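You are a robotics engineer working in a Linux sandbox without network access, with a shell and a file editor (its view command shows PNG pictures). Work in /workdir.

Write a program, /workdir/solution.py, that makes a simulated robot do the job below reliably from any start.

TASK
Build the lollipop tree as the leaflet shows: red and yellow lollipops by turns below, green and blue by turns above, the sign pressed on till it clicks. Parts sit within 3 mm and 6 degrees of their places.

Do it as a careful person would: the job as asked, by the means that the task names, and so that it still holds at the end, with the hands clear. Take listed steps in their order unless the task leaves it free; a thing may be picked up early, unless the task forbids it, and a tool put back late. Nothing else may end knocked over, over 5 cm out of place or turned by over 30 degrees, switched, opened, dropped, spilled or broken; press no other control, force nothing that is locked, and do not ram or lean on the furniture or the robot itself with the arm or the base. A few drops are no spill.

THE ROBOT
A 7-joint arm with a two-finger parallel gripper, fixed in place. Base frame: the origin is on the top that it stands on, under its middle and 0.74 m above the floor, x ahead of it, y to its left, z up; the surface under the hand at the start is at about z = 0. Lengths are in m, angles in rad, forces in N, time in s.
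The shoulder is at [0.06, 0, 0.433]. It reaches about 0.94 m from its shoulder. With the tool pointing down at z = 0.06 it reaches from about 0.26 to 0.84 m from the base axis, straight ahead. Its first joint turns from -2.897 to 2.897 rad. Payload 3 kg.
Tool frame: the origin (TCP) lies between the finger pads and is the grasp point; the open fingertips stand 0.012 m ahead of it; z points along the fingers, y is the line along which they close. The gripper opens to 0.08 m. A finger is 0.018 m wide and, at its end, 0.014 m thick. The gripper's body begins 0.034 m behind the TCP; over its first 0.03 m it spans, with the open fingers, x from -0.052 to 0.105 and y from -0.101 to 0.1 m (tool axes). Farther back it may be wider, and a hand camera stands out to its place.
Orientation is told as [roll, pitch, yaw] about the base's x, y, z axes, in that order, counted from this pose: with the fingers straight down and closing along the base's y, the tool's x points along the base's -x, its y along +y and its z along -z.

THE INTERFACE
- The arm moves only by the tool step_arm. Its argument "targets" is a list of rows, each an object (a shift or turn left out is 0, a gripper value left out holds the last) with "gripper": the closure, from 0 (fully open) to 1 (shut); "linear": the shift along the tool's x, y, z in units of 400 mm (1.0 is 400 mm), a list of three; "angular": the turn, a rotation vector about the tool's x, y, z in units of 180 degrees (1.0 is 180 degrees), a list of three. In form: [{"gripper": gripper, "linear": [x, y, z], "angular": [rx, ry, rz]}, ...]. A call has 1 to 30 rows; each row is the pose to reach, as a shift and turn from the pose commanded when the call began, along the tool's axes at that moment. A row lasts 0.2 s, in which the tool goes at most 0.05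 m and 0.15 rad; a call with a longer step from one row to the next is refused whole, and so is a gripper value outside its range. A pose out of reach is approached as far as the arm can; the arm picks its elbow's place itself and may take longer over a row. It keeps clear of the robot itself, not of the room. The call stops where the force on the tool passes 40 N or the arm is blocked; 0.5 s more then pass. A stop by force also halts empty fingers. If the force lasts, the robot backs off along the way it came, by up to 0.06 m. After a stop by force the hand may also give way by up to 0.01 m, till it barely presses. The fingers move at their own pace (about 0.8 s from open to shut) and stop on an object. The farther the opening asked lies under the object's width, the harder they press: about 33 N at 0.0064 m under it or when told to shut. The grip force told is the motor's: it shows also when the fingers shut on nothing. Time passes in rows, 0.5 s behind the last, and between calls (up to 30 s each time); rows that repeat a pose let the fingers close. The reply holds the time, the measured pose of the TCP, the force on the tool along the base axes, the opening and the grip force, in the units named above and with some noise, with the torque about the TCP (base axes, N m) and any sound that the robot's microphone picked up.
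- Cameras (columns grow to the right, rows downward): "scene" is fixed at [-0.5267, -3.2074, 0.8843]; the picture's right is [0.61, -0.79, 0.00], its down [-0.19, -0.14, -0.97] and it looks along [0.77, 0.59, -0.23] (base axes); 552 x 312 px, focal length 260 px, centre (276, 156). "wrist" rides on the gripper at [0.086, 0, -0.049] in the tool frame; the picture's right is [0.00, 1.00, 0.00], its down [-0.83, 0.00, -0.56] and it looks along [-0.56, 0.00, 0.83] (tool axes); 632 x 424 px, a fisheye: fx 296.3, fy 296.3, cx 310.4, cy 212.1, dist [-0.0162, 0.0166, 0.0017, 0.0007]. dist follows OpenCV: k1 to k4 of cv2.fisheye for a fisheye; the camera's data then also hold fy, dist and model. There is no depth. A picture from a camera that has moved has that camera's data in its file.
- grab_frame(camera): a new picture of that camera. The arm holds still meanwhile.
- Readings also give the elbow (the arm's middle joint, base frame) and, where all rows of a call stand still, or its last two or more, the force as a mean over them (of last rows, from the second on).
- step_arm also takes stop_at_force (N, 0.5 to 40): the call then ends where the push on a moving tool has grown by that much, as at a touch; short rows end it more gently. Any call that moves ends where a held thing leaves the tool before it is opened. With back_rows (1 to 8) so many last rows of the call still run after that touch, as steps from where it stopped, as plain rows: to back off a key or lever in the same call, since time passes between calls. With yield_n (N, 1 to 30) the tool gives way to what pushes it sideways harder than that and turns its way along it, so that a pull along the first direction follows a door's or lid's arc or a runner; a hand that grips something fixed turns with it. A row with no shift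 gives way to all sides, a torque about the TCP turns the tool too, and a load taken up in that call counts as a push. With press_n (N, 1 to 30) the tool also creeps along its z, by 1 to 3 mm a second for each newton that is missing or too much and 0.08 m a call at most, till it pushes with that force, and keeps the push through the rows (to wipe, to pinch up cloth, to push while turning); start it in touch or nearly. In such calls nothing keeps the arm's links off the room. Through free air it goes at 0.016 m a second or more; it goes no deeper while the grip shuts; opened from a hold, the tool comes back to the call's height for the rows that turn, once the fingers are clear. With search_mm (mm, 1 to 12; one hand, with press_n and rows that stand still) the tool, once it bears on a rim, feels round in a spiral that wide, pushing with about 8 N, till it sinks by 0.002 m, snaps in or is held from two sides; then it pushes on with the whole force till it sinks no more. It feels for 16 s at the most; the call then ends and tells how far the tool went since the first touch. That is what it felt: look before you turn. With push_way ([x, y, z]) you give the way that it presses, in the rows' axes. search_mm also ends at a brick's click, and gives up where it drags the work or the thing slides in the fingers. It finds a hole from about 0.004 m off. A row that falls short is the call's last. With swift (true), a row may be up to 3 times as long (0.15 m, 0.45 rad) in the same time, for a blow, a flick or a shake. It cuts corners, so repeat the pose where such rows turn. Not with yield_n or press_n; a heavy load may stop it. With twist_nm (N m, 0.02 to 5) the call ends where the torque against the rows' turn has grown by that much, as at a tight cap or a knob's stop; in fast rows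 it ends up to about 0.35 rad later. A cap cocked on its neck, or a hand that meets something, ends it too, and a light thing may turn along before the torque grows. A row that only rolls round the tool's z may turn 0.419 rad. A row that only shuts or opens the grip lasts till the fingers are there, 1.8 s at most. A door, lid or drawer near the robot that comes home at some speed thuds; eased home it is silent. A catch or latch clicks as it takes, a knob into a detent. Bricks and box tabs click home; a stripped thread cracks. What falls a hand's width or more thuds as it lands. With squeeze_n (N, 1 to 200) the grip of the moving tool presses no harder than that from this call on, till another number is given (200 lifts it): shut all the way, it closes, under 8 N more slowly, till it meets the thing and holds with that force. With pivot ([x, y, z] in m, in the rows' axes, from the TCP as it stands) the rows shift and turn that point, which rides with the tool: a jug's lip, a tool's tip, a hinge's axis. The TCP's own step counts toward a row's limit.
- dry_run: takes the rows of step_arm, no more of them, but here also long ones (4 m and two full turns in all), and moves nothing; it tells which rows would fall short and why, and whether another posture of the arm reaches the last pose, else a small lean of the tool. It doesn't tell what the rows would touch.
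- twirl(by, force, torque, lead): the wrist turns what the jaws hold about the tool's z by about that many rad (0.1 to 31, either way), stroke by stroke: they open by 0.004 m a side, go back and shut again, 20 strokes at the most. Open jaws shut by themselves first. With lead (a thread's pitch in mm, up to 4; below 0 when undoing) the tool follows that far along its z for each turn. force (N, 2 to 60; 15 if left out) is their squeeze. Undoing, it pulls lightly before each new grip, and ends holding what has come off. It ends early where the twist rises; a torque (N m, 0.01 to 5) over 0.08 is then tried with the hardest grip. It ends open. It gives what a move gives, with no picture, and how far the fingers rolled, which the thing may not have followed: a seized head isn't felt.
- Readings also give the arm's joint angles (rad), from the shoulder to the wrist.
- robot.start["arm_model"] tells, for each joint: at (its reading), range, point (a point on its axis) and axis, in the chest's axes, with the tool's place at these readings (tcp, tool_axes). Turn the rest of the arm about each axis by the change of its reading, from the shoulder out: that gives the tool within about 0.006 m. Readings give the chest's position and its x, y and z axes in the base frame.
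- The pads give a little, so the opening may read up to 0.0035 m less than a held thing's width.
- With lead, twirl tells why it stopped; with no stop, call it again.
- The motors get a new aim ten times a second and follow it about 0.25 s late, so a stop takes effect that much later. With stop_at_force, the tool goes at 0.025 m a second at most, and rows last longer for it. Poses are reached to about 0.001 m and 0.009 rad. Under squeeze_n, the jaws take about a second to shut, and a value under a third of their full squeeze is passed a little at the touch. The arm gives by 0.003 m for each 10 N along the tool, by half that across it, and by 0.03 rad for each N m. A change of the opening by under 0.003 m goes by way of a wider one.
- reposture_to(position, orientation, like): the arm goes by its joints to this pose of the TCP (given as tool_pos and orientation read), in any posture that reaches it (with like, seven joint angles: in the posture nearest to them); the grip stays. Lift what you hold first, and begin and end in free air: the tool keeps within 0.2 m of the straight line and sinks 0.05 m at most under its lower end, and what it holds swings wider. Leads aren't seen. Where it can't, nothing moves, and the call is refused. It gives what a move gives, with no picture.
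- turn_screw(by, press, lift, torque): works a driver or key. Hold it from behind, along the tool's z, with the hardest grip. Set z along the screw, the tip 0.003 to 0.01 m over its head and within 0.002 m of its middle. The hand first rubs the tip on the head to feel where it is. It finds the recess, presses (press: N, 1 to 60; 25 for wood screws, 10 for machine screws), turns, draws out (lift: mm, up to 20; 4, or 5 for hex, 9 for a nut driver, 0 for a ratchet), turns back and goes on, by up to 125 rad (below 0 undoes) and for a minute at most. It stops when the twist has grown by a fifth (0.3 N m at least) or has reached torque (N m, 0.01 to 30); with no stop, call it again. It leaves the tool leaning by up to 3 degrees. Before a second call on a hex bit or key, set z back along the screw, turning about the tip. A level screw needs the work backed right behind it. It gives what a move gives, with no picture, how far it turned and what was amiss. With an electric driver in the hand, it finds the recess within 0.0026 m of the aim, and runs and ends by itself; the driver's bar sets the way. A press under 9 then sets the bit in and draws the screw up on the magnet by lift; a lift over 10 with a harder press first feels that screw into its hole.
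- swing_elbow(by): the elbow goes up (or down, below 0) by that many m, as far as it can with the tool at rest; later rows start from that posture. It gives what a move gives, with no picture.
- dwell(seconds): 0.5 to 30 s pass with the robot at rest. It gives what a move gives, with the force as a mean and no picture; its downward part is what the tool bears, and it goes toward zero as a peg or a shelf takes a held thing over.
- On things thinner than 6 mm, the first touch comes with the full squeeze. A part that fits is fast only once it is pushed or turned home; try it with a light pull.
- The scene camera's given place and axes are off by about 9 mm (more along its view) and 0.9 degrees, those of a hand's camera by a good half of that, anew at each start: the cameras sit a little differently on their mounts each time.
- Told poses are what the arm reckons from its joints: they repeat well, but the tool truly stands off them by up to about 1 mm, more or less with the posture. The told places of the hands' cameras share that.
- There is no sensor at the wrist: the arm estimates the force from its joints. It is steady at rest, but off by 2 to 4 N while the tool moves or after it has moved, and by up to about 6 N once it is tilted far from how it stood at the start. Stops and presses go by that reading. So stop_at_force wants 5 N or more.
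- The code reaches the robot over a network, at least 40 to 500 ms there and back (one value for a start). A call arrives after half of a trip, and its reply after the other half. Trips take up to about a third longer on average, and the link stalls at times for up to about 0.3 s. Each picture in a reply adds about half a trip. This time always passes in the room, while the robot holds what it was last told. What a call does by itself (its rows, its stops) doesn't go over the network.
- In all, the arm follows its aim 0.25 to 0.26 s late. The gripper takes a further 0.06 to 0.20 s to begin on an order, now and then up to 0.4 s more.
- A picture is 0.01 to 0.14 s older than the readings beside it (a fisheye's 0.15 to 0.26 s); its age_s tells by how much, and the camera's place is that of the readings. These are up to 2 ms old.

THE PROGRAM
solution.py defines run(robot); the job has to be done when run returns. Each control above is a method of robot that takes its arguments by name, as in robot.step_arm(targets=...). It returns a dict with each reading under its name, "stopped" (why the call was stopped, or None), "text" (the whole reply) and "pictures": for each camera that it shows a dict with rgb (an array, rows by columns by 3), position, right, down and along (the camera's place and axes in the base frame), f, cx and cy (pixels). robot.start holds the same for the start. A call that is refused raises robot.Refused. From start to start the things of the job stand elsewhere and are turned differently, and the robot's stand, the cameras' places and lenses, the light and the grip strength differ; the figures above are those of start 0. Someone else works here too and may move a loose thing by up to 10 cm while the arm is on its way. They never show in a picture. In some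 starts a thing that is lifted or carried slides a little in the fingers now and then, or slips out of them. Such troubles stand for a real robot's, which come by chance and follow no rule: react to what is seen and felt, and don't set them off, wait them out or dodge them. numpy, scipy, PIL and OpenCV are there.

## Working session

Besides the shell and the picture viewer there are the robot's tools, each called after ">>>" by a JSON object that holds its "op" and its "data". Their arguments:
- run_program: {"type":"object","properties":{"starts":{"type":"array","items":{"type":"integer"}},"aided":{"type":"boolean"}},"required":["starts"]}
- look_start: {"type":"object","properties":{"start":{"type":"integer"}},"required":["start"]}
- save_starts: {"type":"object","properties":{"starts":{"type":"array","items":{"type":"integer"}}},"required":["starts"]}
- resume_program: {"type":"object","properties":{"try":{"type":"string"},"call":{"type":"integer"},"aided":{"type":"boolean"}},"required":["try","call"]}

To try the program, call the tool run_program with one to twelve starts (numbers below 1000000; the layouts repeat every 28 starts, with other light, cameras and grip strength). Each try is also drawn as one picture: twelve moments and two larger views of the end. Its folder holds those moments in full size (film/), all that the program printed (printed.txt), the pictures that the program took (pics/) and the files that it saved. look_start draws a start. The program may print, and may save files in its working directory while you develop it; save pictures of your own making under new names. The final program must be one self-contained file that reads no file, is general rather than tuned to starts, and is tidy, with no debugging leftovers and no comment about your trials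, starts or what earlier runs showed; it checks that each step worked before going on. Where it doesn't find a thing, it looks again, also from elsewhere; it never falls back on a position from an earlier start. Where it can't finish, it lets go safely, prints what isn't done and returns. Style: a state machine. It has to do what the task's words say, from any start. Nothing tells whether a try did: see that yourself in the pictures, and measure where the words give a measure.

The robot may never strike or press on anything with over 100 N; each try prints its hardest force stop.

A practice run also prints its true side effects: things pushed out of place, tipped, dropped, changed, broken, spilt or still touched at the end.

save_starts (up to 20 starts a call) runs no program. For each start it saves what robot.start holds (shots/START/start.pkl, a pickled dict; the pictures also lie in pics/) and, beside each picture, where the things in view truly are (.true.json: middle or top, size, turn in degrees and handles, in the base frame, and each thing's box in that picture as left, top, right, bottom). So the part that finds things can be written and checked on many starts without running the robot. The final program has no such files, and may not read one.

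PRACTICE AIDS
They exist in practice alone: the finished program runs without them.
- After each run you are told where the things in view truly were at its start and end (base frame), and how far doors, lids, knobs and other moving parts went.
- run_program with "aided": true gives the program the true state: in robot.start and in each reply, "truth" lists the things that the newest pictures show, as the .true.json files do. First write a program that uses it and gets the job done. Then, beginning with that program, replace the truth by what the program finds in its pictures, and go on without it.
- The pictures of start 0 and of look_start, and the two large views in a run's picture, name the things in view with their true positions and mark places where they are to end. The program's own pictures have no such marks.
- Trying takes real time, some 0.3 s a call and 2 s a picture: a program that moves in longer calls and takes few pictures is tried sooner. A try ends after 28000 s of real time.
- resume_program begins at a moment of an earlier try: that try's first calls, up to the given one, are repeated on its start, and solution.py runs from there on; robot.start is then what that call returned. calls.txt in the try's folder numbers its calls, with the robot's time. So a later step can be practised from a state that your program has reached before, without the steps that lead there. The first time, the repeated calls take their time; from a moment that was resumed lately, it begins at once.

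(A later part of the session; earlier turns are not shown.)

```bash
cd /workdir; cat src/30* src/35* src/40*
```

```text
# ---------------------------------------------------------------- camera

def told_pose(picture):
    u, _, vt = np.linalg.svd(np.array([picture['right'], picture['down'], picture['along']]).T)
    return Pose(u @ vt, picture['position'])


class Rig:
    """What is known about the wrist camera: its told seat on the tool, how far it truly sits
    off that (a twist), and the gains that balance the table to TABLE_RGB."""

    def __init__(self, seat):
        self.seat, self.error, self.gains = seat, np.zeros(6), None


class View:
    """A picture of the wrist camera, taken with the fingers `gap` apart. The load is what they
    hold, as a part in the tool's frame."""

    def __init__(self, picture, rig, gap, load=None):
        self.rgb = np.asarray(picture['rgb'], np.float32)
        self.light = linear(self.rgb)
        self.told, self.rig = told_pose(picture), rig
        self.focal = np.array([picture['f'], picture.get('fy', picture['f'])])
        self.centre = np.array([picture['cx'], picture['cy']])
        self.dist = np.append(np.array(picture.get('dist', np.zeros(4)))[::-1], 1)
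        self.size = np.array(self.rgb.shape[1::-1])
        self.hand = np.concatenate([finger_boxes(gap), PALM_BOX])
        self.load, self.masks = load, {}

    def of_load(self):
        """The same picture in the tool's frame, for measuring the load."""
        view = copy.copy(self)
        view.told, view.load = self.rig.seat, None
        return view

    @property
    def pose(self):
        return self.told.nudged(self.rig.error)

    @property
    def tool(self):
        return self.told @ self.rig.seat.inverse()

    def project(self, points):
        local = self.pose.inverse()(points)
        radius = np.maximum(norm(local[..., :2]), 1e-9)
        theta = np.minimum(np.arctan2(radius, local[..., 2]), 1.6)
        bent = theta * np.polyval(self.dist, theta * theta)
        return local[..., :2] * (bent / radius)[..., None] * self.focal + self.centre

    def sight(self, points):
        """The points' pixels, and which of them lie within the picture, clear of the hand and its load."""
        pixels = self.project(points).astype(np.float32)
        shown = (np.all((pixels > 3) & (pixels < self.size - 4), -1)
                 & (norm((pixels - self.centre) / self.focal) < 1.03))
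        doubtful = shown & (pixels[..., 1] > self.centre[1])
        into_tool = self.tool.inverse()
        shown[doubtful] = ~boxes_between(self.hand, into_tool(self.pose.p), into_tool(points[doubtful]), 0.001)
        if self.load:
            shown[shown] = ~self.load.hides(into_tool(points[shown]), into_tool(self.pose.p))
        return pixels, shown

    def shows(self, points, others=()):
        """Which points are in sight and not hidden by the other parts."""
        shown = self.sight(points)[1]
        for other in others:
            if shown.any():
                shown &= ~other.hides(points, self.pose.p)
        return shown

    def sample(self, image, pixels):
        flat = np.asarray(pixels, np.float32).reshape(-1, 2)
        block = np.resize(flat, (len(flat) // 1024 + 1, 1024, 2))
        values = cv2.remap(image, block, None, cv2.INTER_LINEAR, borderMode=cv2.BORDER_REPLICATE)
        return values.reshape((-1,) + image.shape[2:])[:len(flat)].reshape(pixels.shape[:-1] + image.shape[2:])

    def mask(self, paint):
        """1 where the picture has this paint, else 0."""
        if self.rig.gains is None:
            return PAINTS[paint].covers(cv2.cvtColor(self.rgb, cv2.COLOR_RGB2HSV)).astype(np.float32)
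        if paint not in self.masks:
            balanced = cv2.GaussianBlur(self.rgb, (0, 0), 0.8) * self.rig.gains.astype(np.float32)
            self.masks[paint] = PAINTS[paint].covers(cv2.cvtColor(balanced, cv2.COLOR_RGB2HSV)).astype(np.float32)
        return self.masks[paint]

    def edges(self, pixels, normals, contrast, reach):
        """Offsets along the normals to the nearest fitting edges, and how strong these are."""
        steps = np.arange(-reach - 2, reach + 2.01, 0.5)
        line = pixels[:, None] + steps[:, None] * normals[:, None]
        beside = (normals[:, ::-1] * [1, -1])[:, None]
        profile = sum(self.sample(self.light, line + k * beside) for k in (-1, 0, 1)) / 3
        level = ndimage.uniform_filter1d(profile.mean(2), 17, axis=1, mode='nearest')[..., None] + 0.004
        drop = -ndimage.gaussian_filter1d(np.concatenate([profile, tint(profile)], 2), 1.4, 1, 1, mode='nearest')
        drop = np.concatenate([drop[..., :3] * 232 / level ** 0.55, drop[..., 3:] * 600], 2)
        strength = np.where(contrast.any(1)[:, None], np.maximum(np.sum(drop * contrast[:, None], 2), 0),
                            norm(drop[..., :3]))
        peak = (strength[:, 1:-1] >= strength[:, :-2]) & (strength[:, 1:-1] >= strength[:, 2:])
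        merit = peak * (np.minimum(strength, 40) * np.exp(-0.5 * (steps / reach) ** 2))[:, 1:-1]
        row, best = np.arange(len(pixels)), merit.argmax(1) + 1
        before, at, after = (strength[row, best + k] for k in (-1, 0, 1))
        shift = np.clip(0.25 * (before - after) / np.minimum(before - 2 * at + after, -1e-9), -0.5, 0.5)
        return steps[best] + shift, at * (merit.max(1) > 0)
# ---------------------------------------------------------------- fitting outlines

LEVEL = np.array([0.02, 0.02, 2e-5, 2e-4, 2e-4, 0.3])
STANDING = np.array([0.01, 0.01, 0.0004, 0.01, 0.01, 0.2])
ANYHOW = np.array([0.008, 0.008, 0.008, 0.2, 0.2, 0.2])
ON_POLE = np.array([0.005, 0.005, 0.0004, 0.03, 0.03, 0.1])
IN_HAND = np.array([0.0005, 0.0005, 0.0005, 0.04, 0.04, 0.1])
MOUNT_SPREAD = np.array([0.006] * 3 + [0.012] * 3)
LEAST_EDGE = 5.0


def match(view, part, reach, others=()):
    """Outline points of the part, their normals in the picture, and the edges found near them."""
    eye = view.pose.p
    spacing = 2.5 * norm(eye - part.middle()) / view.focal[0]
    points, tangents, outward, contrast, trust = part.shape.outline(part.pose.inverse()(eye), spacing)
    points = part.pose(points)
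    seen = view.shows(points, others)
    points, tangents, outward = points[seen], tangents[seen] @ part.pose.R.T, outward[seen] @ part.pose.R.T
    if not len(points):
        return points, np.zeros((0, 2)), trust[seen], np.zeros(0), np.zeros(0)
    pixels = view.project(points)
    normals = unit(view.project(points + 1e-4 * tangents) - pixels)[:, ::-1] * [1, -1]
    normals *= np.sign(np.sum((view.project(points + 1e-4 * outward) - pixels) * normals, 1))[:, None]
    return (points, normals, trust[seen]) + view.edges(pixels, normals, contrast[seen], reach)


def support(part, views, others=(), within=1.2):
    """The share of the part's visible outline that lies on edges, and the number of points tried."""
    found = [match(view, part, 1.5 * within, others)[3:] for view in views]
    offsets, strengths = (np.concatenate(column) for column in zip(*found))
    merit = (np.abs(offsets) < within) * np.clip(strengths / LEAST_EDGE - 0.5, 0, 1)
    return merit.sum() / max(len(merit), 1), len(merit)


def fit(parts, views, spread=LEVEL, reaches=(6, 4, 2, 2), others=(), calibrate=False):
    """Moves the parts until their outlines lie on the edges in the views. `spread` tells how far
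    each may shift and turn along its own axes. With calibrate, the camera's seat is solved too."""
    rig, count = views[0].rig, len(parts)
    priors = [part.pose for part in parts]
    firmness = np.concatenate([np.tile(spread, count), MOUNT_SPREAD if calibrate else np.full(6, 1e-9)]) ** -2.0
    for reach in reaches:
        rows, offsets, weights = [], [], []
        for k, part in enumerate(parts):
            for view in views:
                points, normals, trust, offset, strength = match(view, part, reach, others)
                pixels, eye = view.project(points), view.pose
                slope = np.stack([np.sum((view.project(points + 1e-5 * way) - pixels) * normals, 1) / 1e-5
                                  for way in np.eye(3)], 1)
                row = np.zeros((len(points), 6 * count + 6))
                for column, frame, sign in ((6 * k, part.pose, 1), (6 * count, eye, -1)):
                    row[:, column:column + 3] = sign * slope @ frame.R
                    row[:, column + 3:column + 6] = sign * np.cross(points - frame.p, slope) @ frame.R
                rows.append(row)
                offsets.append(offset)
                weights.append(trust * np.clip(strength / LEAST_EDGE - 0.7, 0, 2) / 2)
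        rows, offsets, weights = np.vstack(rows), np.concatenate(offsets), np.concatenate(weights)
        moves = [prior.inverse() @ part.pose for prior, part in zip(priors, parts)]
        strayed = np.concatenate([np.append(move.p, turn_of(move.R)) for move in moves] + [rig.error * calibrate])
        step = np.zeros(len(firmness))
        for scale in np.geomspace(reach, max(reach / 5, 0.4), 6):
            weighted = rows.T * (weights / (1 + ((offsets - rows @ step) / scale) ** 2) ** 1.5)
            step = np.linalg.solve(weighted @ rows + np.diag(firmness), weighted @ offsets - firmness * strayed)
        for k, part in enumerate(parts):
            part.pose = part.pose.nudged(step[6 * k:6 * k + 6])
        if calibrate:
            rig.error = rig.error + step[-6:]


def paint_samples(part, views, others=()):
    """For each sight of one of the part's core points, whether it shows the part's paint."""
    points = part.pose(part.shape.core)
    return np.concatenate([view.sample(view.mask(part.shape.paint), view.project(points))[view.shows(points, others)]
                           for view in views])


def painted(part, views, others=()):
    samples = paint_samples(part, views, others)
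    return samples.sum() / max(len(samples), 1)


def likeness(part, views, others=(), within=1.2):
    """From 0 to 1: how well outline and colour bear out that the part is there."""
    share, tried = support(part, views, others, within)
    return share * min(tried / 20, 1) * min(painted(part, views, others) / 0.4, 1)


def best_fit(shape, poses, views, others=(), spread=LEVEL, reaches=(8, 5, 3, 2), within=2.0):
    """The part fitted from the most promising of these poses, and its likeness."""
    parts = [Part(shape, pose) for pose in poses]
    for part in parts:
        fit([part], views, spread, reaches[:2], others)
    best = parts[0] if len(parts) == 1 else max(parts, key=lambda part: likeness(part, views, others, 1.5 * within))
    fit([best], views, spread, reaches[2:], others)
    return best, likeness(best, views, others, within)


def gauged(load, view):
    """The load as the picture shows it in the fingers, where it may have slid; None if it isn't seen."""
    views = [view.of_load()]
    found, score = best_fit(load.shape, [load.pose], views, spread=IN_HAND)
    if score < 0.75:
        slides = [Pose(turn([0, pivot, 0]), (x, 0, z)) @ load.pose for pivot in (0, 0.15, -0.15, 0.3, -0.3)
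                  for x in (0, 0.008, -0.008) for z in (0, 0.008, 0.016, 0.024)]
        slid, better = best_fit(load.shape, slides, views, spread=IN_HAND * [4, 1, 4, 2, 2, 1])
        if better > score + 0.1:
            found, score = slid, better
    return found if score > 0.3 else None
# ---------------------------------------------------------------- finding things

CELL = 0.004
BOARD_TOP = 0.012
HEAD_IN_BLOCK = 0.089
TABLE_DEPTH = 0.71
FALLEN_HEIGHTS = (0.006, 0.016, 0.028, 0.044, 0.064)
NO_BEADS = np.zeros((0, 4))


def disc_kernel(inner, outer):
    steps = np.arange(-np.ceil(outer / CELL), np.ceil(outer / CELL) + 1) * CELL
    radius = np.hypot(*np.meshgrid(steps, steps))
    kernel = ((radius >= inner) & (radius <= outer)).astype(np.float32)
    return kernel / kernel.sum()


def paint_share(paint, points, views, sightings=None):
    """For each point, the share of the views that see the paint there."""
    sightings = sightings or [view.sight(points) for view in views]
    seen = sum(view.sample(view.mask(paint), pixels) * shown for view, (pixels, shown) in zip(views, sightings))
    count = sum(shown.astype(np.float32) for _, shown in sightings)
    return seen / np.maximum(count, min(len(views), 2))


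class Chart:
    """A plan of the area about a centre, onto which the views are laid at a chosen height."""

    def __init__(self, views, centre, reach, table=None):
        self.views, self.layers = views, {}
        self.grid = np.mgrid[-reach:reach:CELL, -reach:reach:CELL, 0:1][..., 0].transpose(1, 2, 0) + centre * FLAT
        self.on_table = True
        if table:
            self.depth = table.inverse()(self.grid)[..., 0]
            self.on_table = ((cv2.filter2D(self.share('table', 0.0), -1, disc_kernel(0, 0.12)) > 0.12)
                             & (self.depth > -0.01) & (self.depth < TABLE_DEPTH))

    def share(self, paint, z):
        if z not in self.layers:
            self.layers[z] = [view.sight(self.grid + z * UP) for view in self.views]
        return paint_share(paint, self.grid, self.views, self.layers[z])

    def patch(self, paint, z, radius):
        """For each cell, how clearly a round patch of the paint lies about it at this height."""
        share = self.share(paint, z)
        return np.maximum(cv2.filter2D(share, -1, disc_kernel(0, 0.9 * radius))
                          - cv2.filter2D(share, -1, disc_kernel(radius + 0.006, radius + 0.018)), 0)

    def peaks(self, score, apart, least, most):
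        peak = (score >= ndimage.maximum_filter(score, 2 * int(apart / CELL) + 1)) & (score > least) & self.on_table
        return self.grid[peak][np.argsort(-score[peak])[:most]]

    def at(self, layer, points):
        cells = np.rint((points[..., :2] - self.grid[0, 0, :2]) / CELL).astype(int)
        return np.pad(layer, 1)[tuple(np.moveaxis(np.clip(cells + 1, 0, np.add(layer.shape, 1)), -1, 0))]


def standing_places(shape, chart, base=0.0):
    """Places where the part may stand as it was laid out; for a tier, at the height `base`."""
    if shape is FOOT:
        return chart.peaks(chart.patch('teal', 0.015, shape.size), 0.07, 0.3, 3)
    if shape in (LARGE_TIER, SMALL_TIER):
        return chart.peaks(chart.patch('white', base + 0.008, shape.size), 0.04, 0.15, 2) + base * UP
    if shape is SPACER:
        return chart.peaks(chart.patch('teal', BOARD_TOP + 0.024, shape.size), 0.012, 0.1, 6) + BOARD_TOP * UP
    if shape is SIGN:
        sleeve = 0.1 + chart.patch('teal', BOARD_TOP + 0.01, 0.01)
        return chart.peaks(sleeve * chart.patch('pink', BOARD_TOP + SIGN_MIDDLE, shape.size), 0.02, 0.01, 3) + BOARD_TOP * UP
    return chart.peaks(chart.patch(shape.paint, HEAD_IN_BLOCK, shape.size), 0.014, 0.15, 6) + HEAD_IN_BLOCK * UP


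def fallen_places(shape, chart):
    """Places where the middle of the part may be, if it has come down anyhow."""
    scores = np.array([chart.patch(shape.paint, z, shape.size) for z in FALLEN_HEIGHTS])
    places = chart.peaks(scores.max(0), 0.02, 0.12, 8)
    return places + np.take(FALLEN_HEIGHTS, np.argmax([chart.at(score, places) for score in scores], 0))[:, None] * UP


def fallen_poses(shape, middle, views):
    """The poses about this middle that best agree with the paint of the part's tail."""
    centred = Pose(p=-shape.core.mean(0))
    if not shape.tail:
        return [upright(middle, yaw) @ centred for yaw in shape.spins()]
    paint, points = shape.tail
    best = []
    for tilt in (0.0, 0.7, 0.95, 1.2, 1.41, 1.65):
        poses = [upright(middle, yaw) @ Pose(turn([tilt, 0, 0])) @ centred for yaw in np.arange(72) * np.pi / 36]
        if Part(shape, poses[0]).bottom() > -0.01:
            shares = paint_share(paint, np.array([pose(points) for pose in poses]), views).mean(1)
            best += [poses[shares.argmax()]] if tilt else poses[:36:6]
    return best


def table_gains(views, foot):
    """Colour gains that make the table round the foot look like TABLE_RGB."""
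    points = foot.pose(ring(0.1, 0, 72))
    colours = np.vstack([view.sample(view.rgb, view.project(points))[view.shows(points)] for view in views])
    return TABLE_RGB / np.median(colours, 0)


def leaflet_points(across, up):
    """Points of the leaflet's sheet about the middle of its lower edge; across runs -1..1, up 0..1."""
    across, up = np.meshgrid(across, up)
    return np.stack([0.21 * across, 0.11 * up, 0.26 * up], -1).reshape(-1, 3)


def leaflet_beads(chart):
    """Spheres that cover the leaflet on its stand."""
    rows = (-0.08, 0.08, 0.3, 0.5, 0.75)
    across = np.array([-1.25, -1.1, -0.9, -0.7, -0.45, -0.15, 0.15, 0.45, 0.7, 0.9, 1.1, 1.25])
    white = [chart.share('white', 0.26 * up) for up in rows]
    middles = chart.grid[::3, ::3][white[2][::3, ::3] > 0.5]
    best, sheet = 0.0, None
    for yaw in np.arange(0, 2 * np.pi, np.pi / 45) if len(middles) else ():
        frame = upright(-turn(UP * yaw) @ (leaflet_points(0, rows[2])[0] * [1, 1, 0]), yaw)
        score = sum(chart.at(layer, middles[:, None] + frame(leaflet_points(across, up)))
                    @ np.where((np.abs(across) < 1) & (up > 0), 1.0, -1.5) for layer, up in zip(white, rows))
        if score.max() > best:
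            best, sheet = score.max(), frame.shifted(middles[score.argmax()])
    if best < 12:
        return NO_BEADS
    centres = sheet(leaflet_points(np.linspace(-1, 1, 22), np.linspace(0, 1, 15)) + [0, 0.008, -0.004])
    return np.column_stack([centres, np.full(len(centres), 0.026)])


def carton_beads(chart, foot):
    """Spheres that cover what is teal and bulky, other than the foot."""
    bulky = (cv2.filter2D(chart.share('teal', 0.05), -1, disc_kernel(0, 0.04)) > 0.3) & chart.on_table
    places = chart.grid[::4, ::4][bulky[::4, ::4]]
    places = places[norm((places - foot) * FLAT) > 0.12]
    return np.vstack([np.column_stack([places + z * UP, np.full(len(places), 0.025)]) for z in (0.04, 0.08)])


def table_frame(chart, foot):
    """A frame on the table's front edge, next to the foot, with its x pointing across the table."""
    table, best, frame = chart.share('table', 0.0), -np.inf, None
    backs, sides = np.arange(0.06, 0.4, CELL), np.linspace(-0.55, 0.55, 45)
    for yaw in np.arange(0, 2 * np.pi, np.pi / 180):
        lines = foot * FLAT - backs[:, None, None] * heading(yaw) + sides[:, None] * heading(yaw + np.pi / 2)
        profile = chart.at(table, lines).mean(1)
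        drops = profile[:-4] - profile[4:]
        if drops.max() > best:
            best, frame = drops.max(), upright(foot * FLAT - backs[drops.argmax() + 2] * heading(yaw), yaw)
    return frame


def free_spots(chart, beads):
    """Places on the table with nothing near them, the most open ones first."""
    bare = cv2.filter2D(chart.share('table', 0.0), -1, disc_kernel(0, 0.11))
    bare = (bare * (chart.depth > 0.12) * (chart.depth < TABLE_DEPTH - 0.2))[::8, ::8]
    places, bare = chart.grid[::8, ::8][bare > 0.7], bare[bare > 0.7]
    room = np.min(norm((places[:, None] - beads[:, :3]) * FLAT) - beads[:, 3], 1)
    merit = np.minimum(room, 0.13) + 0.3 * bare - 0.3 * np.maximum(np.abs(norm(places) - 0.55) - 0.08, 0)
    return places[np.argsort(-merit)[:8]]
```

```bash
cd /workdir; cat src/45* src/50* src/55*
```

```text
# ---------------------------------------------------------------- the tree

SEATS = {LARGE_TIER: 0.040, SPACER: 0.074, SMALL_TIER: 0.118, SIGN: 0.169}
TIER_PAINTS = {LARGE_TIER: ('red', 'yellow'), SMALL_TIER: ('green', 'blue')}


class Tree:
    """The foot, the parts on its pole from the bottom up, and the paint in each filled socket.
    A socket is a tier's shape and an index."""

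    def __init__(self, foot):
        self.stack, self.filled = [foot], {}

    def part(self, shape):
        return next(part for part in self.stack if part.shape is shape)

    @property
    def guide(self):
        """The uppermost wide part, by which the pole is located."""
        return [part for part in self.stack if part.shape not in (SPACER, SIGN)][-1]

    def unstacked(self):
        return list(SEATS)[len(self.stack) - 1:]

    def seat(self, shape, yaw=0.0):
        return upright(self.guide.pose.p * FLAT + SEATS.get(shape, 0.0) * UP, yaw)

    def lollipop_seat(self, tier, index, level=False):
        pose = self.part(tier).pose
        pose = upright(pose.p * FLAT + SEATS[tier] * UP, pose.yaw) if level else pose
        return pose @ tier.mouths[index] @ Pose(p=(0, 0, STICK_REACH - SOCKET_DEPTH))

    def lollipop(self, socket, paint):
        return Part(LOLLIPOPS[paint], self.lollipop_seat(*socket))

    def parts(self, but=None):
        lollipops = [self.lollipop(*entry) for entry in self.filled.items()]
        return [part for part in self.stack if part is not but] + lollipops

    def bearing_from_sign(self, socket):
        return bearing(self.lollipop_seat(*socket, level=True).axis) - self.part(SIGN).pose.yaw

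    def paint_for(self, socket):
        """By turns, and as the leaflet shows from above: reds and greens in line with the sign."""
        tier, index = socket
        first, second = TIER_PAINTS[tier]
        for (other_tier, other), paint in self.filled.items():
            if other_tier is tier:
                return first if (paint == first) == ((index - other) % 2 == 0) else second
        return first if abs(wrap(self.bearing_from_sign(socket), 2 * tier.period)) < tier.period / 2 else second

    def twist(self, socket):
        """How far the socket's tier, which turns freely, has to be turned to stand as in the leaflet."""
        tier = socket[0]
        due = TIER_PAINTS[tier].index(self.paint_for(socket)) * tier.period
        return wrap(due - self.bearing_from_sign(socket), 2 * tier.period)

    def wanted(self):
        """What may go on next, in the leaflet's order: shapes, each with its socket if it has one.
        Sockets on the robot's side, which leave the arm the least choice, come first."""
        for shape in self.unstacked():
            return [(shape, None)]
        for tier in TIER_PAINTS:
            sockets = [(tier, index) for index in range(len(tier.mouths)) if (tier, index) not in self.filled]
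            if sockets:
                sockets.sort(key=lambda socket: norm(self.lollipop_seat(*socket).p))
                return [(LOLLIPOPS[self.paint_for(socket)], socket) for socket in sockets]
        return []

    def lacking(self):
        """How many parts of each shape are not on the tree yet."""
        counts = {shape: 1 for shape in self.unstacked()}
        for tier, paints in TIER_PAINTS.items():
            for paint in paints:
                counts[LOLLIPOPS[paint]] = len(tier.mouths) // 2 - list(self.filled.values()).count(paint)
        return {shape: count for shape, count in counts.items() if count > 0}

    def measure(self, shape, yaw, views, others):
        """The part of this shape as the views show it at its seat, and its likeness."""
        spread = ON_POLE if shape in TIER_PAINTS else LEVEL
        found, score = best_fit(shape, [self.seat(shape, yaw)], views, others, spread)
        if score < 0.8 and shape.period:
            spun = best_fit(shape, [self.seat(shape, yaw + spin) for spin in shape.spins()], views, others, spread)
            found, score = max((found, score), spun, key=lambda entry: entry[1])
        return found, score

    def shift_to(self, part, pose):
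        """Gives one of its parts a new pose and takes the rest along."""
        shift = (pose.p - part.pose.p) * FLAT
        for other in self.stack:
            other.pose = other.pose.shifted(shift)
        part.pose = pose

    def track(self, part, views):
        """Measures one of its parts anew. Tells whether it is as expected, or None if it is hidden."""
        others = self.parts(but=part)
        if len(paint_samples(part, views, others)) < 2 or support(part, views, others)[1] < 40:
            return None
        found, score = self.measure(part.shape, part.pose.yaw, views, others)
        if score < 0.5:
            return False
        self.shift_to(part, found.pose)
        heads = [other for other in self.parts() if other.shape.paint in TIER_PAINTS.get(part.shape, ())]
        samples = [sample for head in heads for sample in paint_samples(head, views, self.stack)]
        return len(samples) < 12 or bool(np.mean(samples) > 0.3)

    def take_on(self, shape, yaw, views):
        """Adds the shape to the stack if the views show it at its seat, and tells so."""
        found, score = self.measure(shape, yaw, views, self.stack[1:])
        if score < 0.5 or norm(found.pose.p - self.seat(shape).p) > 0.005:
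            return False
        self.stack.append(Part(shape, self.seat(shape, found.pose.yaw)))
        return True

    def fill(self, socket, paint, views):
        """Notes the lollipop in the socket if the views show it there, and tells so."""
        if painted(self.lollipop(socket, paint), views, self.stack) > 0.45:
            self.filled[socket] = paint
        return self.filled.get(socket) == paint

    def locate(self, chart, clicked):
        """Finds the tree on the chart and reads anew what is on it; tells whether it was found."""
        views = chart.views
        for shape in self.unstacked()[:1]:
            if shape is not SIGN or clicked:
                self.take_on(shape, 0.0, views)
        guide = self.guide
        places = [guide.pose.p, *standing_places(guide.shape, chart, SEATS.get(guide.shape, 0.0))]
        poses = [upright(place, guide.pose.yaw + spin) for place in places for spin in guide.shape.spins()]
        found, score = best_fit(guide.shape, poses, views)
        if score < 0.4:
            return False
        self.shift_to(guide, found.pose)
        self.filled = {}
        for part in self.stack[:0:-1]:
            if part.shape.period:
                others = self.parts(but=part)
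                part.pose = self.seat(part.shape, self.measure(part.shape, part.pose.yaw, views, others)[0].pose.yaw)
            for paint in TIER_PAINTS.get(part.shape, ()):
                for index in range(len(part.shape.mouths)):
                    self.fill((part.shape, index), paint, views)
        return True
# ---------------------------------------------------------------- the arm

ROW_TURN = 0.12
MOST_ROWS = 30
LONGEST_HOP = np.array([1.1, 0.9, 1.1, 1.1, 1.5, 1.5, 2.6])


class Arm:
    """Moves the tool, works the gripper and takes pictures. Its load is the part that it holds,
    in the tool's frame."""

    def __init__(self, robot):
        self.robot, self.kinematics = robot, Kinematics(robot.start)
        self.offset, self.heard, self.load, self.seats = np.zeros(3), '', None, []
        self.note(robot.start)
        self.rig = Rig(self.told.inverse() @ told_pose(robot.start['pictures']['wrist']))

    def note(self, reply):
        self.told = Pose(Rotation.from_euler('xyz', reply['orientation']).as_matrix() @ TOOL_DOWN, reply['tool_pos'])
        self.posture, self.gap = np.array(reply['joint angles']), reply['finger_gap']
        self.stopped = reply['stopped']
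        self.heard += f" {reply.get('heard') or ''}".rstrip()

    @property
    def pose(self):
        """The tool's pose, in the frame in which the camera measures."""
        return self.told.shifted(self.offset)

    def call(self, control, **arguments):
        try:
            self.note(control(**arguments))
        except self.robot.Refused as refusal:
            self.stopped = str(refusal)
        return not self.stopped

    def near(self, pose):
        distance, angle = self.pose.gap_to(pose)
        return distance < 0.004 and angle < 0.04

    def move(self, *poses, step=0.04, rest=0, **options):
        """Goes along straight lines through the poses; tells whether the last was reached."""
        path = [self.pose]
        for pose in poses:
            start, (distance, angle) = path[-1], path[-1].gap_to(pose)
            count = max(1, int(np.ceil(max(distance / step, angle / ROW_TURN))))
            path += [start.towards(pose, k / count) for k in range(1, count + 1)]
        path = path[1:] + path[-1:] * rest
        for first in range(0, len(path), MOST_ROWS):
            chunk, back = path[first:first + MOST_ROWS], self.pose.inverse()
            rows = [{'linear': (move.p / 0.4).tolist(), 'angular': (turn_of(move.R) / np.pi).tolist()}
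                    for move in (back @ pose for pose in chunk)]
            if not (self.call(self.robot.step_arm, targets=rows, **options) and self.near(chunk[-1])):
                return False
        return True

    def travel(self, postures):
        """Goes by the joints through the postures, in hops so short that they are taken as planned."""
        for start, end in zip(postures, postures[1:]):
            hops = int(np.ceil(np.max((np.abs(end - start) - 0.005) / LONGEST_HOP)))
            for posture in np.linspace(start, end, hops + 1)[1:]:
                pose = self.kinematics.poses(posture)[0]
                orientation = Rotation.from_matrix(pose.R @ TOOL_DOWN.T).as_euler('xyz')
                if not self.call(self.robot.reposture_to, position=pose.p.tolist(), orientation=orientation.tolist(),
                                 like=posture.tolist()):
                    return False
        return True

    def set_gap(self, gap):
        """Opens or shuts the fingers; tells whether they got there."""
        self.call(self.robot.step_arm, targets=[{'gripper': float(np.clip(1 - gap / FULL_GAP, 0, 1))}])
        return abs(self.gap - gap) < 0.003

    def heard_click(self):
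        """Whether a catch has been heard to take, and not to give way since."""
        return max(self.heard.rfind('snap'), self.heard.rfind('click')) > self.heard.rfind('pop')

    def look(self, learn_seat=False):
        view = View(self.robot.grab_frame(camera='wrist')['pictures']['wrist'], self.rig, self.gap, self.load)
        if learn_seat:
            self.seats.append(self.told.inverse() @ view.told)
            self.rig.seat = Pose(Rotation.from_matrix([seat.R for seat in self.seats]).mean().as_matrix(),
                                 np.mean([seat.p for seat in self.seats], 0))
        self.offset = np.clip(view.tool.p - self.told.p, -0.0015, 0.0015)
        return view
# ---------------------------------------------------------------- room to move

SHOULDER = np.array([0.06, 0.0, 0.433])
FINGER_ROOM, BODY_ROOM, TRAVEL_ROOM = 0.006, 0.02, 0.03
LEAST_ROOM = 0.25
FOREARM_TWISTS = (0.0, 1.9, -1.9)


def box_beads(low, high, radius):
    """Spheres that fill a box."""
    steps = [np.linspace(a + radius, b - radius, int((b - a) / radius)) for a, b in zip(low, high)]
    centres = np.stack(np.meshgrid(*steps), -1).reshape(-1, 3)
    return np.column_stack([centres, np.full(len(centres), radius)])


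ROBOT_BEADS = np.vstack([box_beads((0.08, -0.13, 0.055), (0.145, 0.22, 0.1), 0.015),
                         box_beads((-0.1, -0.14, 0.03), (0.11, 0.23, 0.11), 0.03),
                         [[0.06, 0, z, 0.068] for z in np.arange(0.12, 0.46, 0.03)]])


def box_room(poses, boxes, comfort, beads, pads=0.0):
    """For each pose, the free space round the boxes, less its pad, as a share of what is comfortable."""
    low, high, rooms = boxes[:, 0].min(0), boxes[:, 1].max(0), []
    for pose, pad in zip(poses, np.broadcast_to(pads, len(poses))):
        lowest = pose.p[2] + (boxes * pose.R[2]).min(1).sum(1)
        local = pose.inverse()(beads[:, :3])
        close = np.all(np.maximum(low - local, local - high) - beads[:, 3:] < pad + np.max(comfort), 1)
        gaps = np.vstack([box_gaps(boxes, local[close]) - beads[close, 3:], lowest])
        rooms.append(min(np.min((gaps - pad) / comfort), 1))
    return np.array(rooms)


def hand_room(poses, gap, beads, pads=0.0):
    fingers = finger_boxes(gap)
    comfort = np.repeat([FINGER_ROOM, BODY_ROOM], [len(fingers), len(BODY_BOXES)])
    return box_room(poses, np.concatenate([fingers, BODY_BOXES]), comfort, beads, pads)


def link_room(kinematics, postures, beads):
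    """Like hand_room, for the wrist, the forearm and the elbow."""
    R, _, points, _ = kinematics.forward(postures)
    flange, elbow, wrist = points[:, 6], points[:, 3], points[:, 4]
    centres = np.stack([flange - depth * R[:, :, 2] for depth in (0.03, 0.09, 0.14)]
                       + [wrist + share * (elbow - wrist) for share in (0, 0.2, 0.4, 1)], 1)
    beads = beads[beads[:, 2] + beads[:, 3] > centres[..., 2].min() - 0.13]
    gaps = np.min(norm(centres[:, :, None] - beads[:, :3]) - beads[:, 3], 2, initial=1)
    return (np.minimum(gaps, centres[..., 2]).min(1) - 0.06) / BODY_ROOM


def outwards(point):
    return (point - SHOULDER) * FLAT


def lifted(kinematics, posture, height):
    """A posture near this one with the tool at least that high, drawn to where the arm is at ease."""
    pose = kinematics.poses(posture)[0]
    rise, out = height - pose.p[2], outwards(pose.p)
    if rise < 0.01:
        return posture
    drawn = np.clip(np.clip(norm(out), 0.35, 0.72) - norm(out), -rise / 2, rise / 2)
    return kinematics.inverse([pose.shifted(rise * UP + drawn * unit(out))], [posture], firmness=0.04, rounds=10)[0][0]


def travel_room(kinematics, stations, gap, load, beads):
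    """The least room on a way that runs evenly through these postures. Away from its ends it has to
    keep wider of things."""
    postures = np.vstack([np.linspace(a, b, int(np.abs(b - a).max() / 0.04) + 2) for a, b in zip(stations, stations[1:])])
    poses = kinematics.poses(postures)
    gone = np.append(0, np.cumsum([norm(b.p - a.p) for a, b in zip(poses, poses[1:])]))
    pads = np.clip(0.2 * (np.minimum(gone, gone[-1] - gone) - 0.03), 0, TRAVEL_ROOM)
    rooms = np.minimum(hand_room(poses, gap, beads, pads), link_room(kinematics, postures, beads) - pads / BODY_ROOM)
    if load:
        carried = [pose @ load.pose for pose in poses]
        rooms = np.minimum(rooms, box_room(carried, load.shape.box, BODY_ROOM, beads, pads))
    return rooms.min() + 1 - min(rooms[0], rooms[-1])


def travel_ways(kinematics, start, goal, least_height):
    """Ever higher ways from one posture to another: first direct ones, then by way of an upraised arm."""
    heights = np.arange(least_height, 0.5, 0.06)
    for upraised in (False, True):
        for height in heights:
            ends = [lifted(kinematics, posture, height) for posture in (start, goal)]
            middle = sum(pose.p for pose in kinematics.poses(ends))
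            between = [np.array([bearing(middle), -0.1, 0, 1.9, 0, 1.0, (start[6] + goal[6]) / 2])] * upraised
            yield [start, ends[0], *between, ends[1], goal]


def travel_plan(kinematics, start, goal, least_height, gap, load, beads):
    """Postures that lead from start to goal, no higher than they have to; None if there is no room."""
    best, most = None, -0.7
    for plan in travel_ways(kinematics, start, goal, least_height):
        room = travel_room(kinematics, plan, gap, load, beads)
        if room > most + 0.15:
            best, most = plan, room
        if most > 0.7:
            break
    return best


# ---------------------------------------------------------------- routes

class Route:
    """A round for the tool: from hover by way of near to a contact, then by way of off back to hover."""

    def __init__(self, hover, near, contact, off, choice, cost):
        self.hover, self.near, self.contact, self.off = hover, near, contact, off
        self.choice, self.cost, self.posture = choice, cost, None

    def resembles(self, other):
        distance, angle = self.contact.gap_to(other.contact)
        return distance < 0.02 and angle < 0.45

    def poses(self):
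        corners = [self.hover, self.near, self.contact, self.off, self.hover]
        return [a.towards(b, share) for a, b in zip(corners, corners[1:])
                for share in np.linspace(0, 1, int(a.gap_to(b)[0] / 0.015) + 2)[1:]]


def tightness(room):
    return 2 * (1 - room) ** 2


def trace(kinematics, routes, twist, beads):
    """The routes that the arm can follow with its forearm twisted so: their indices, the strain on
    the way and the posture at the hover."""
    legs = [(route.contact, route.off, route.near, route.near.towards(route.hover, 0.5), route.hover)
            for route in routes]
    alive, strain = np.arange(len(routes)), np.zeros(len(routes))
    postures = kinematics.natural([route.contact for route in routes], twist)
    for stage in range(5):
        if not len(alive):
            break
        solved, reached = kinematics.inverse([legs[k][stage] for k in alive], postures)
        reached &= (link_room(kinematics, solved, beads) > LEAST_ROOM)
        reached &= (stage == 0) | (np.abs(solved - postures).max(1) < 1.2)
        alive, postures, strain = alive[reached], solved[reached], np.maximum(strain, kinematics.strain(solved))[reached]
    return zip(alive, strain, postures)


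def best_route(kinematics, routes, gap, beads):
    """The cheapest of the routes that the arm can follow with room to spare, or None."""
    rooms = hand_room([route.contact for route in routes], gap, beads)
    routes, rooms = [route for route, room in zip(routes, rooms) if room > LEAST_ROOM], rooms[rooms > LEAST_ROOM]
    best, least = None, np.inf
    for twist in FOREARM_TWISTS:
        if least < 1 or not routes:
            break
        traced = [(routes[k].cost + strain, k, posture) for k, strain, posture in trace(kinematics, routes, twist, beads)]
        for cost, k, posture in sorted(traced, key=lambda entry: entry[0] + tightness(rooms[entry[1]])):
            if cost + tightness(rooms[k]) > least - 0.05:
                break
            room = hand_room(routes[k].poses(), gap, beads).min()
            if room > LEAST_ROOM and cost + tightness(room) < least:
                best, least = routes[k], cost + tightness(room)
                best.posture = posture
    if best:
        best.cost = least
    return best
```

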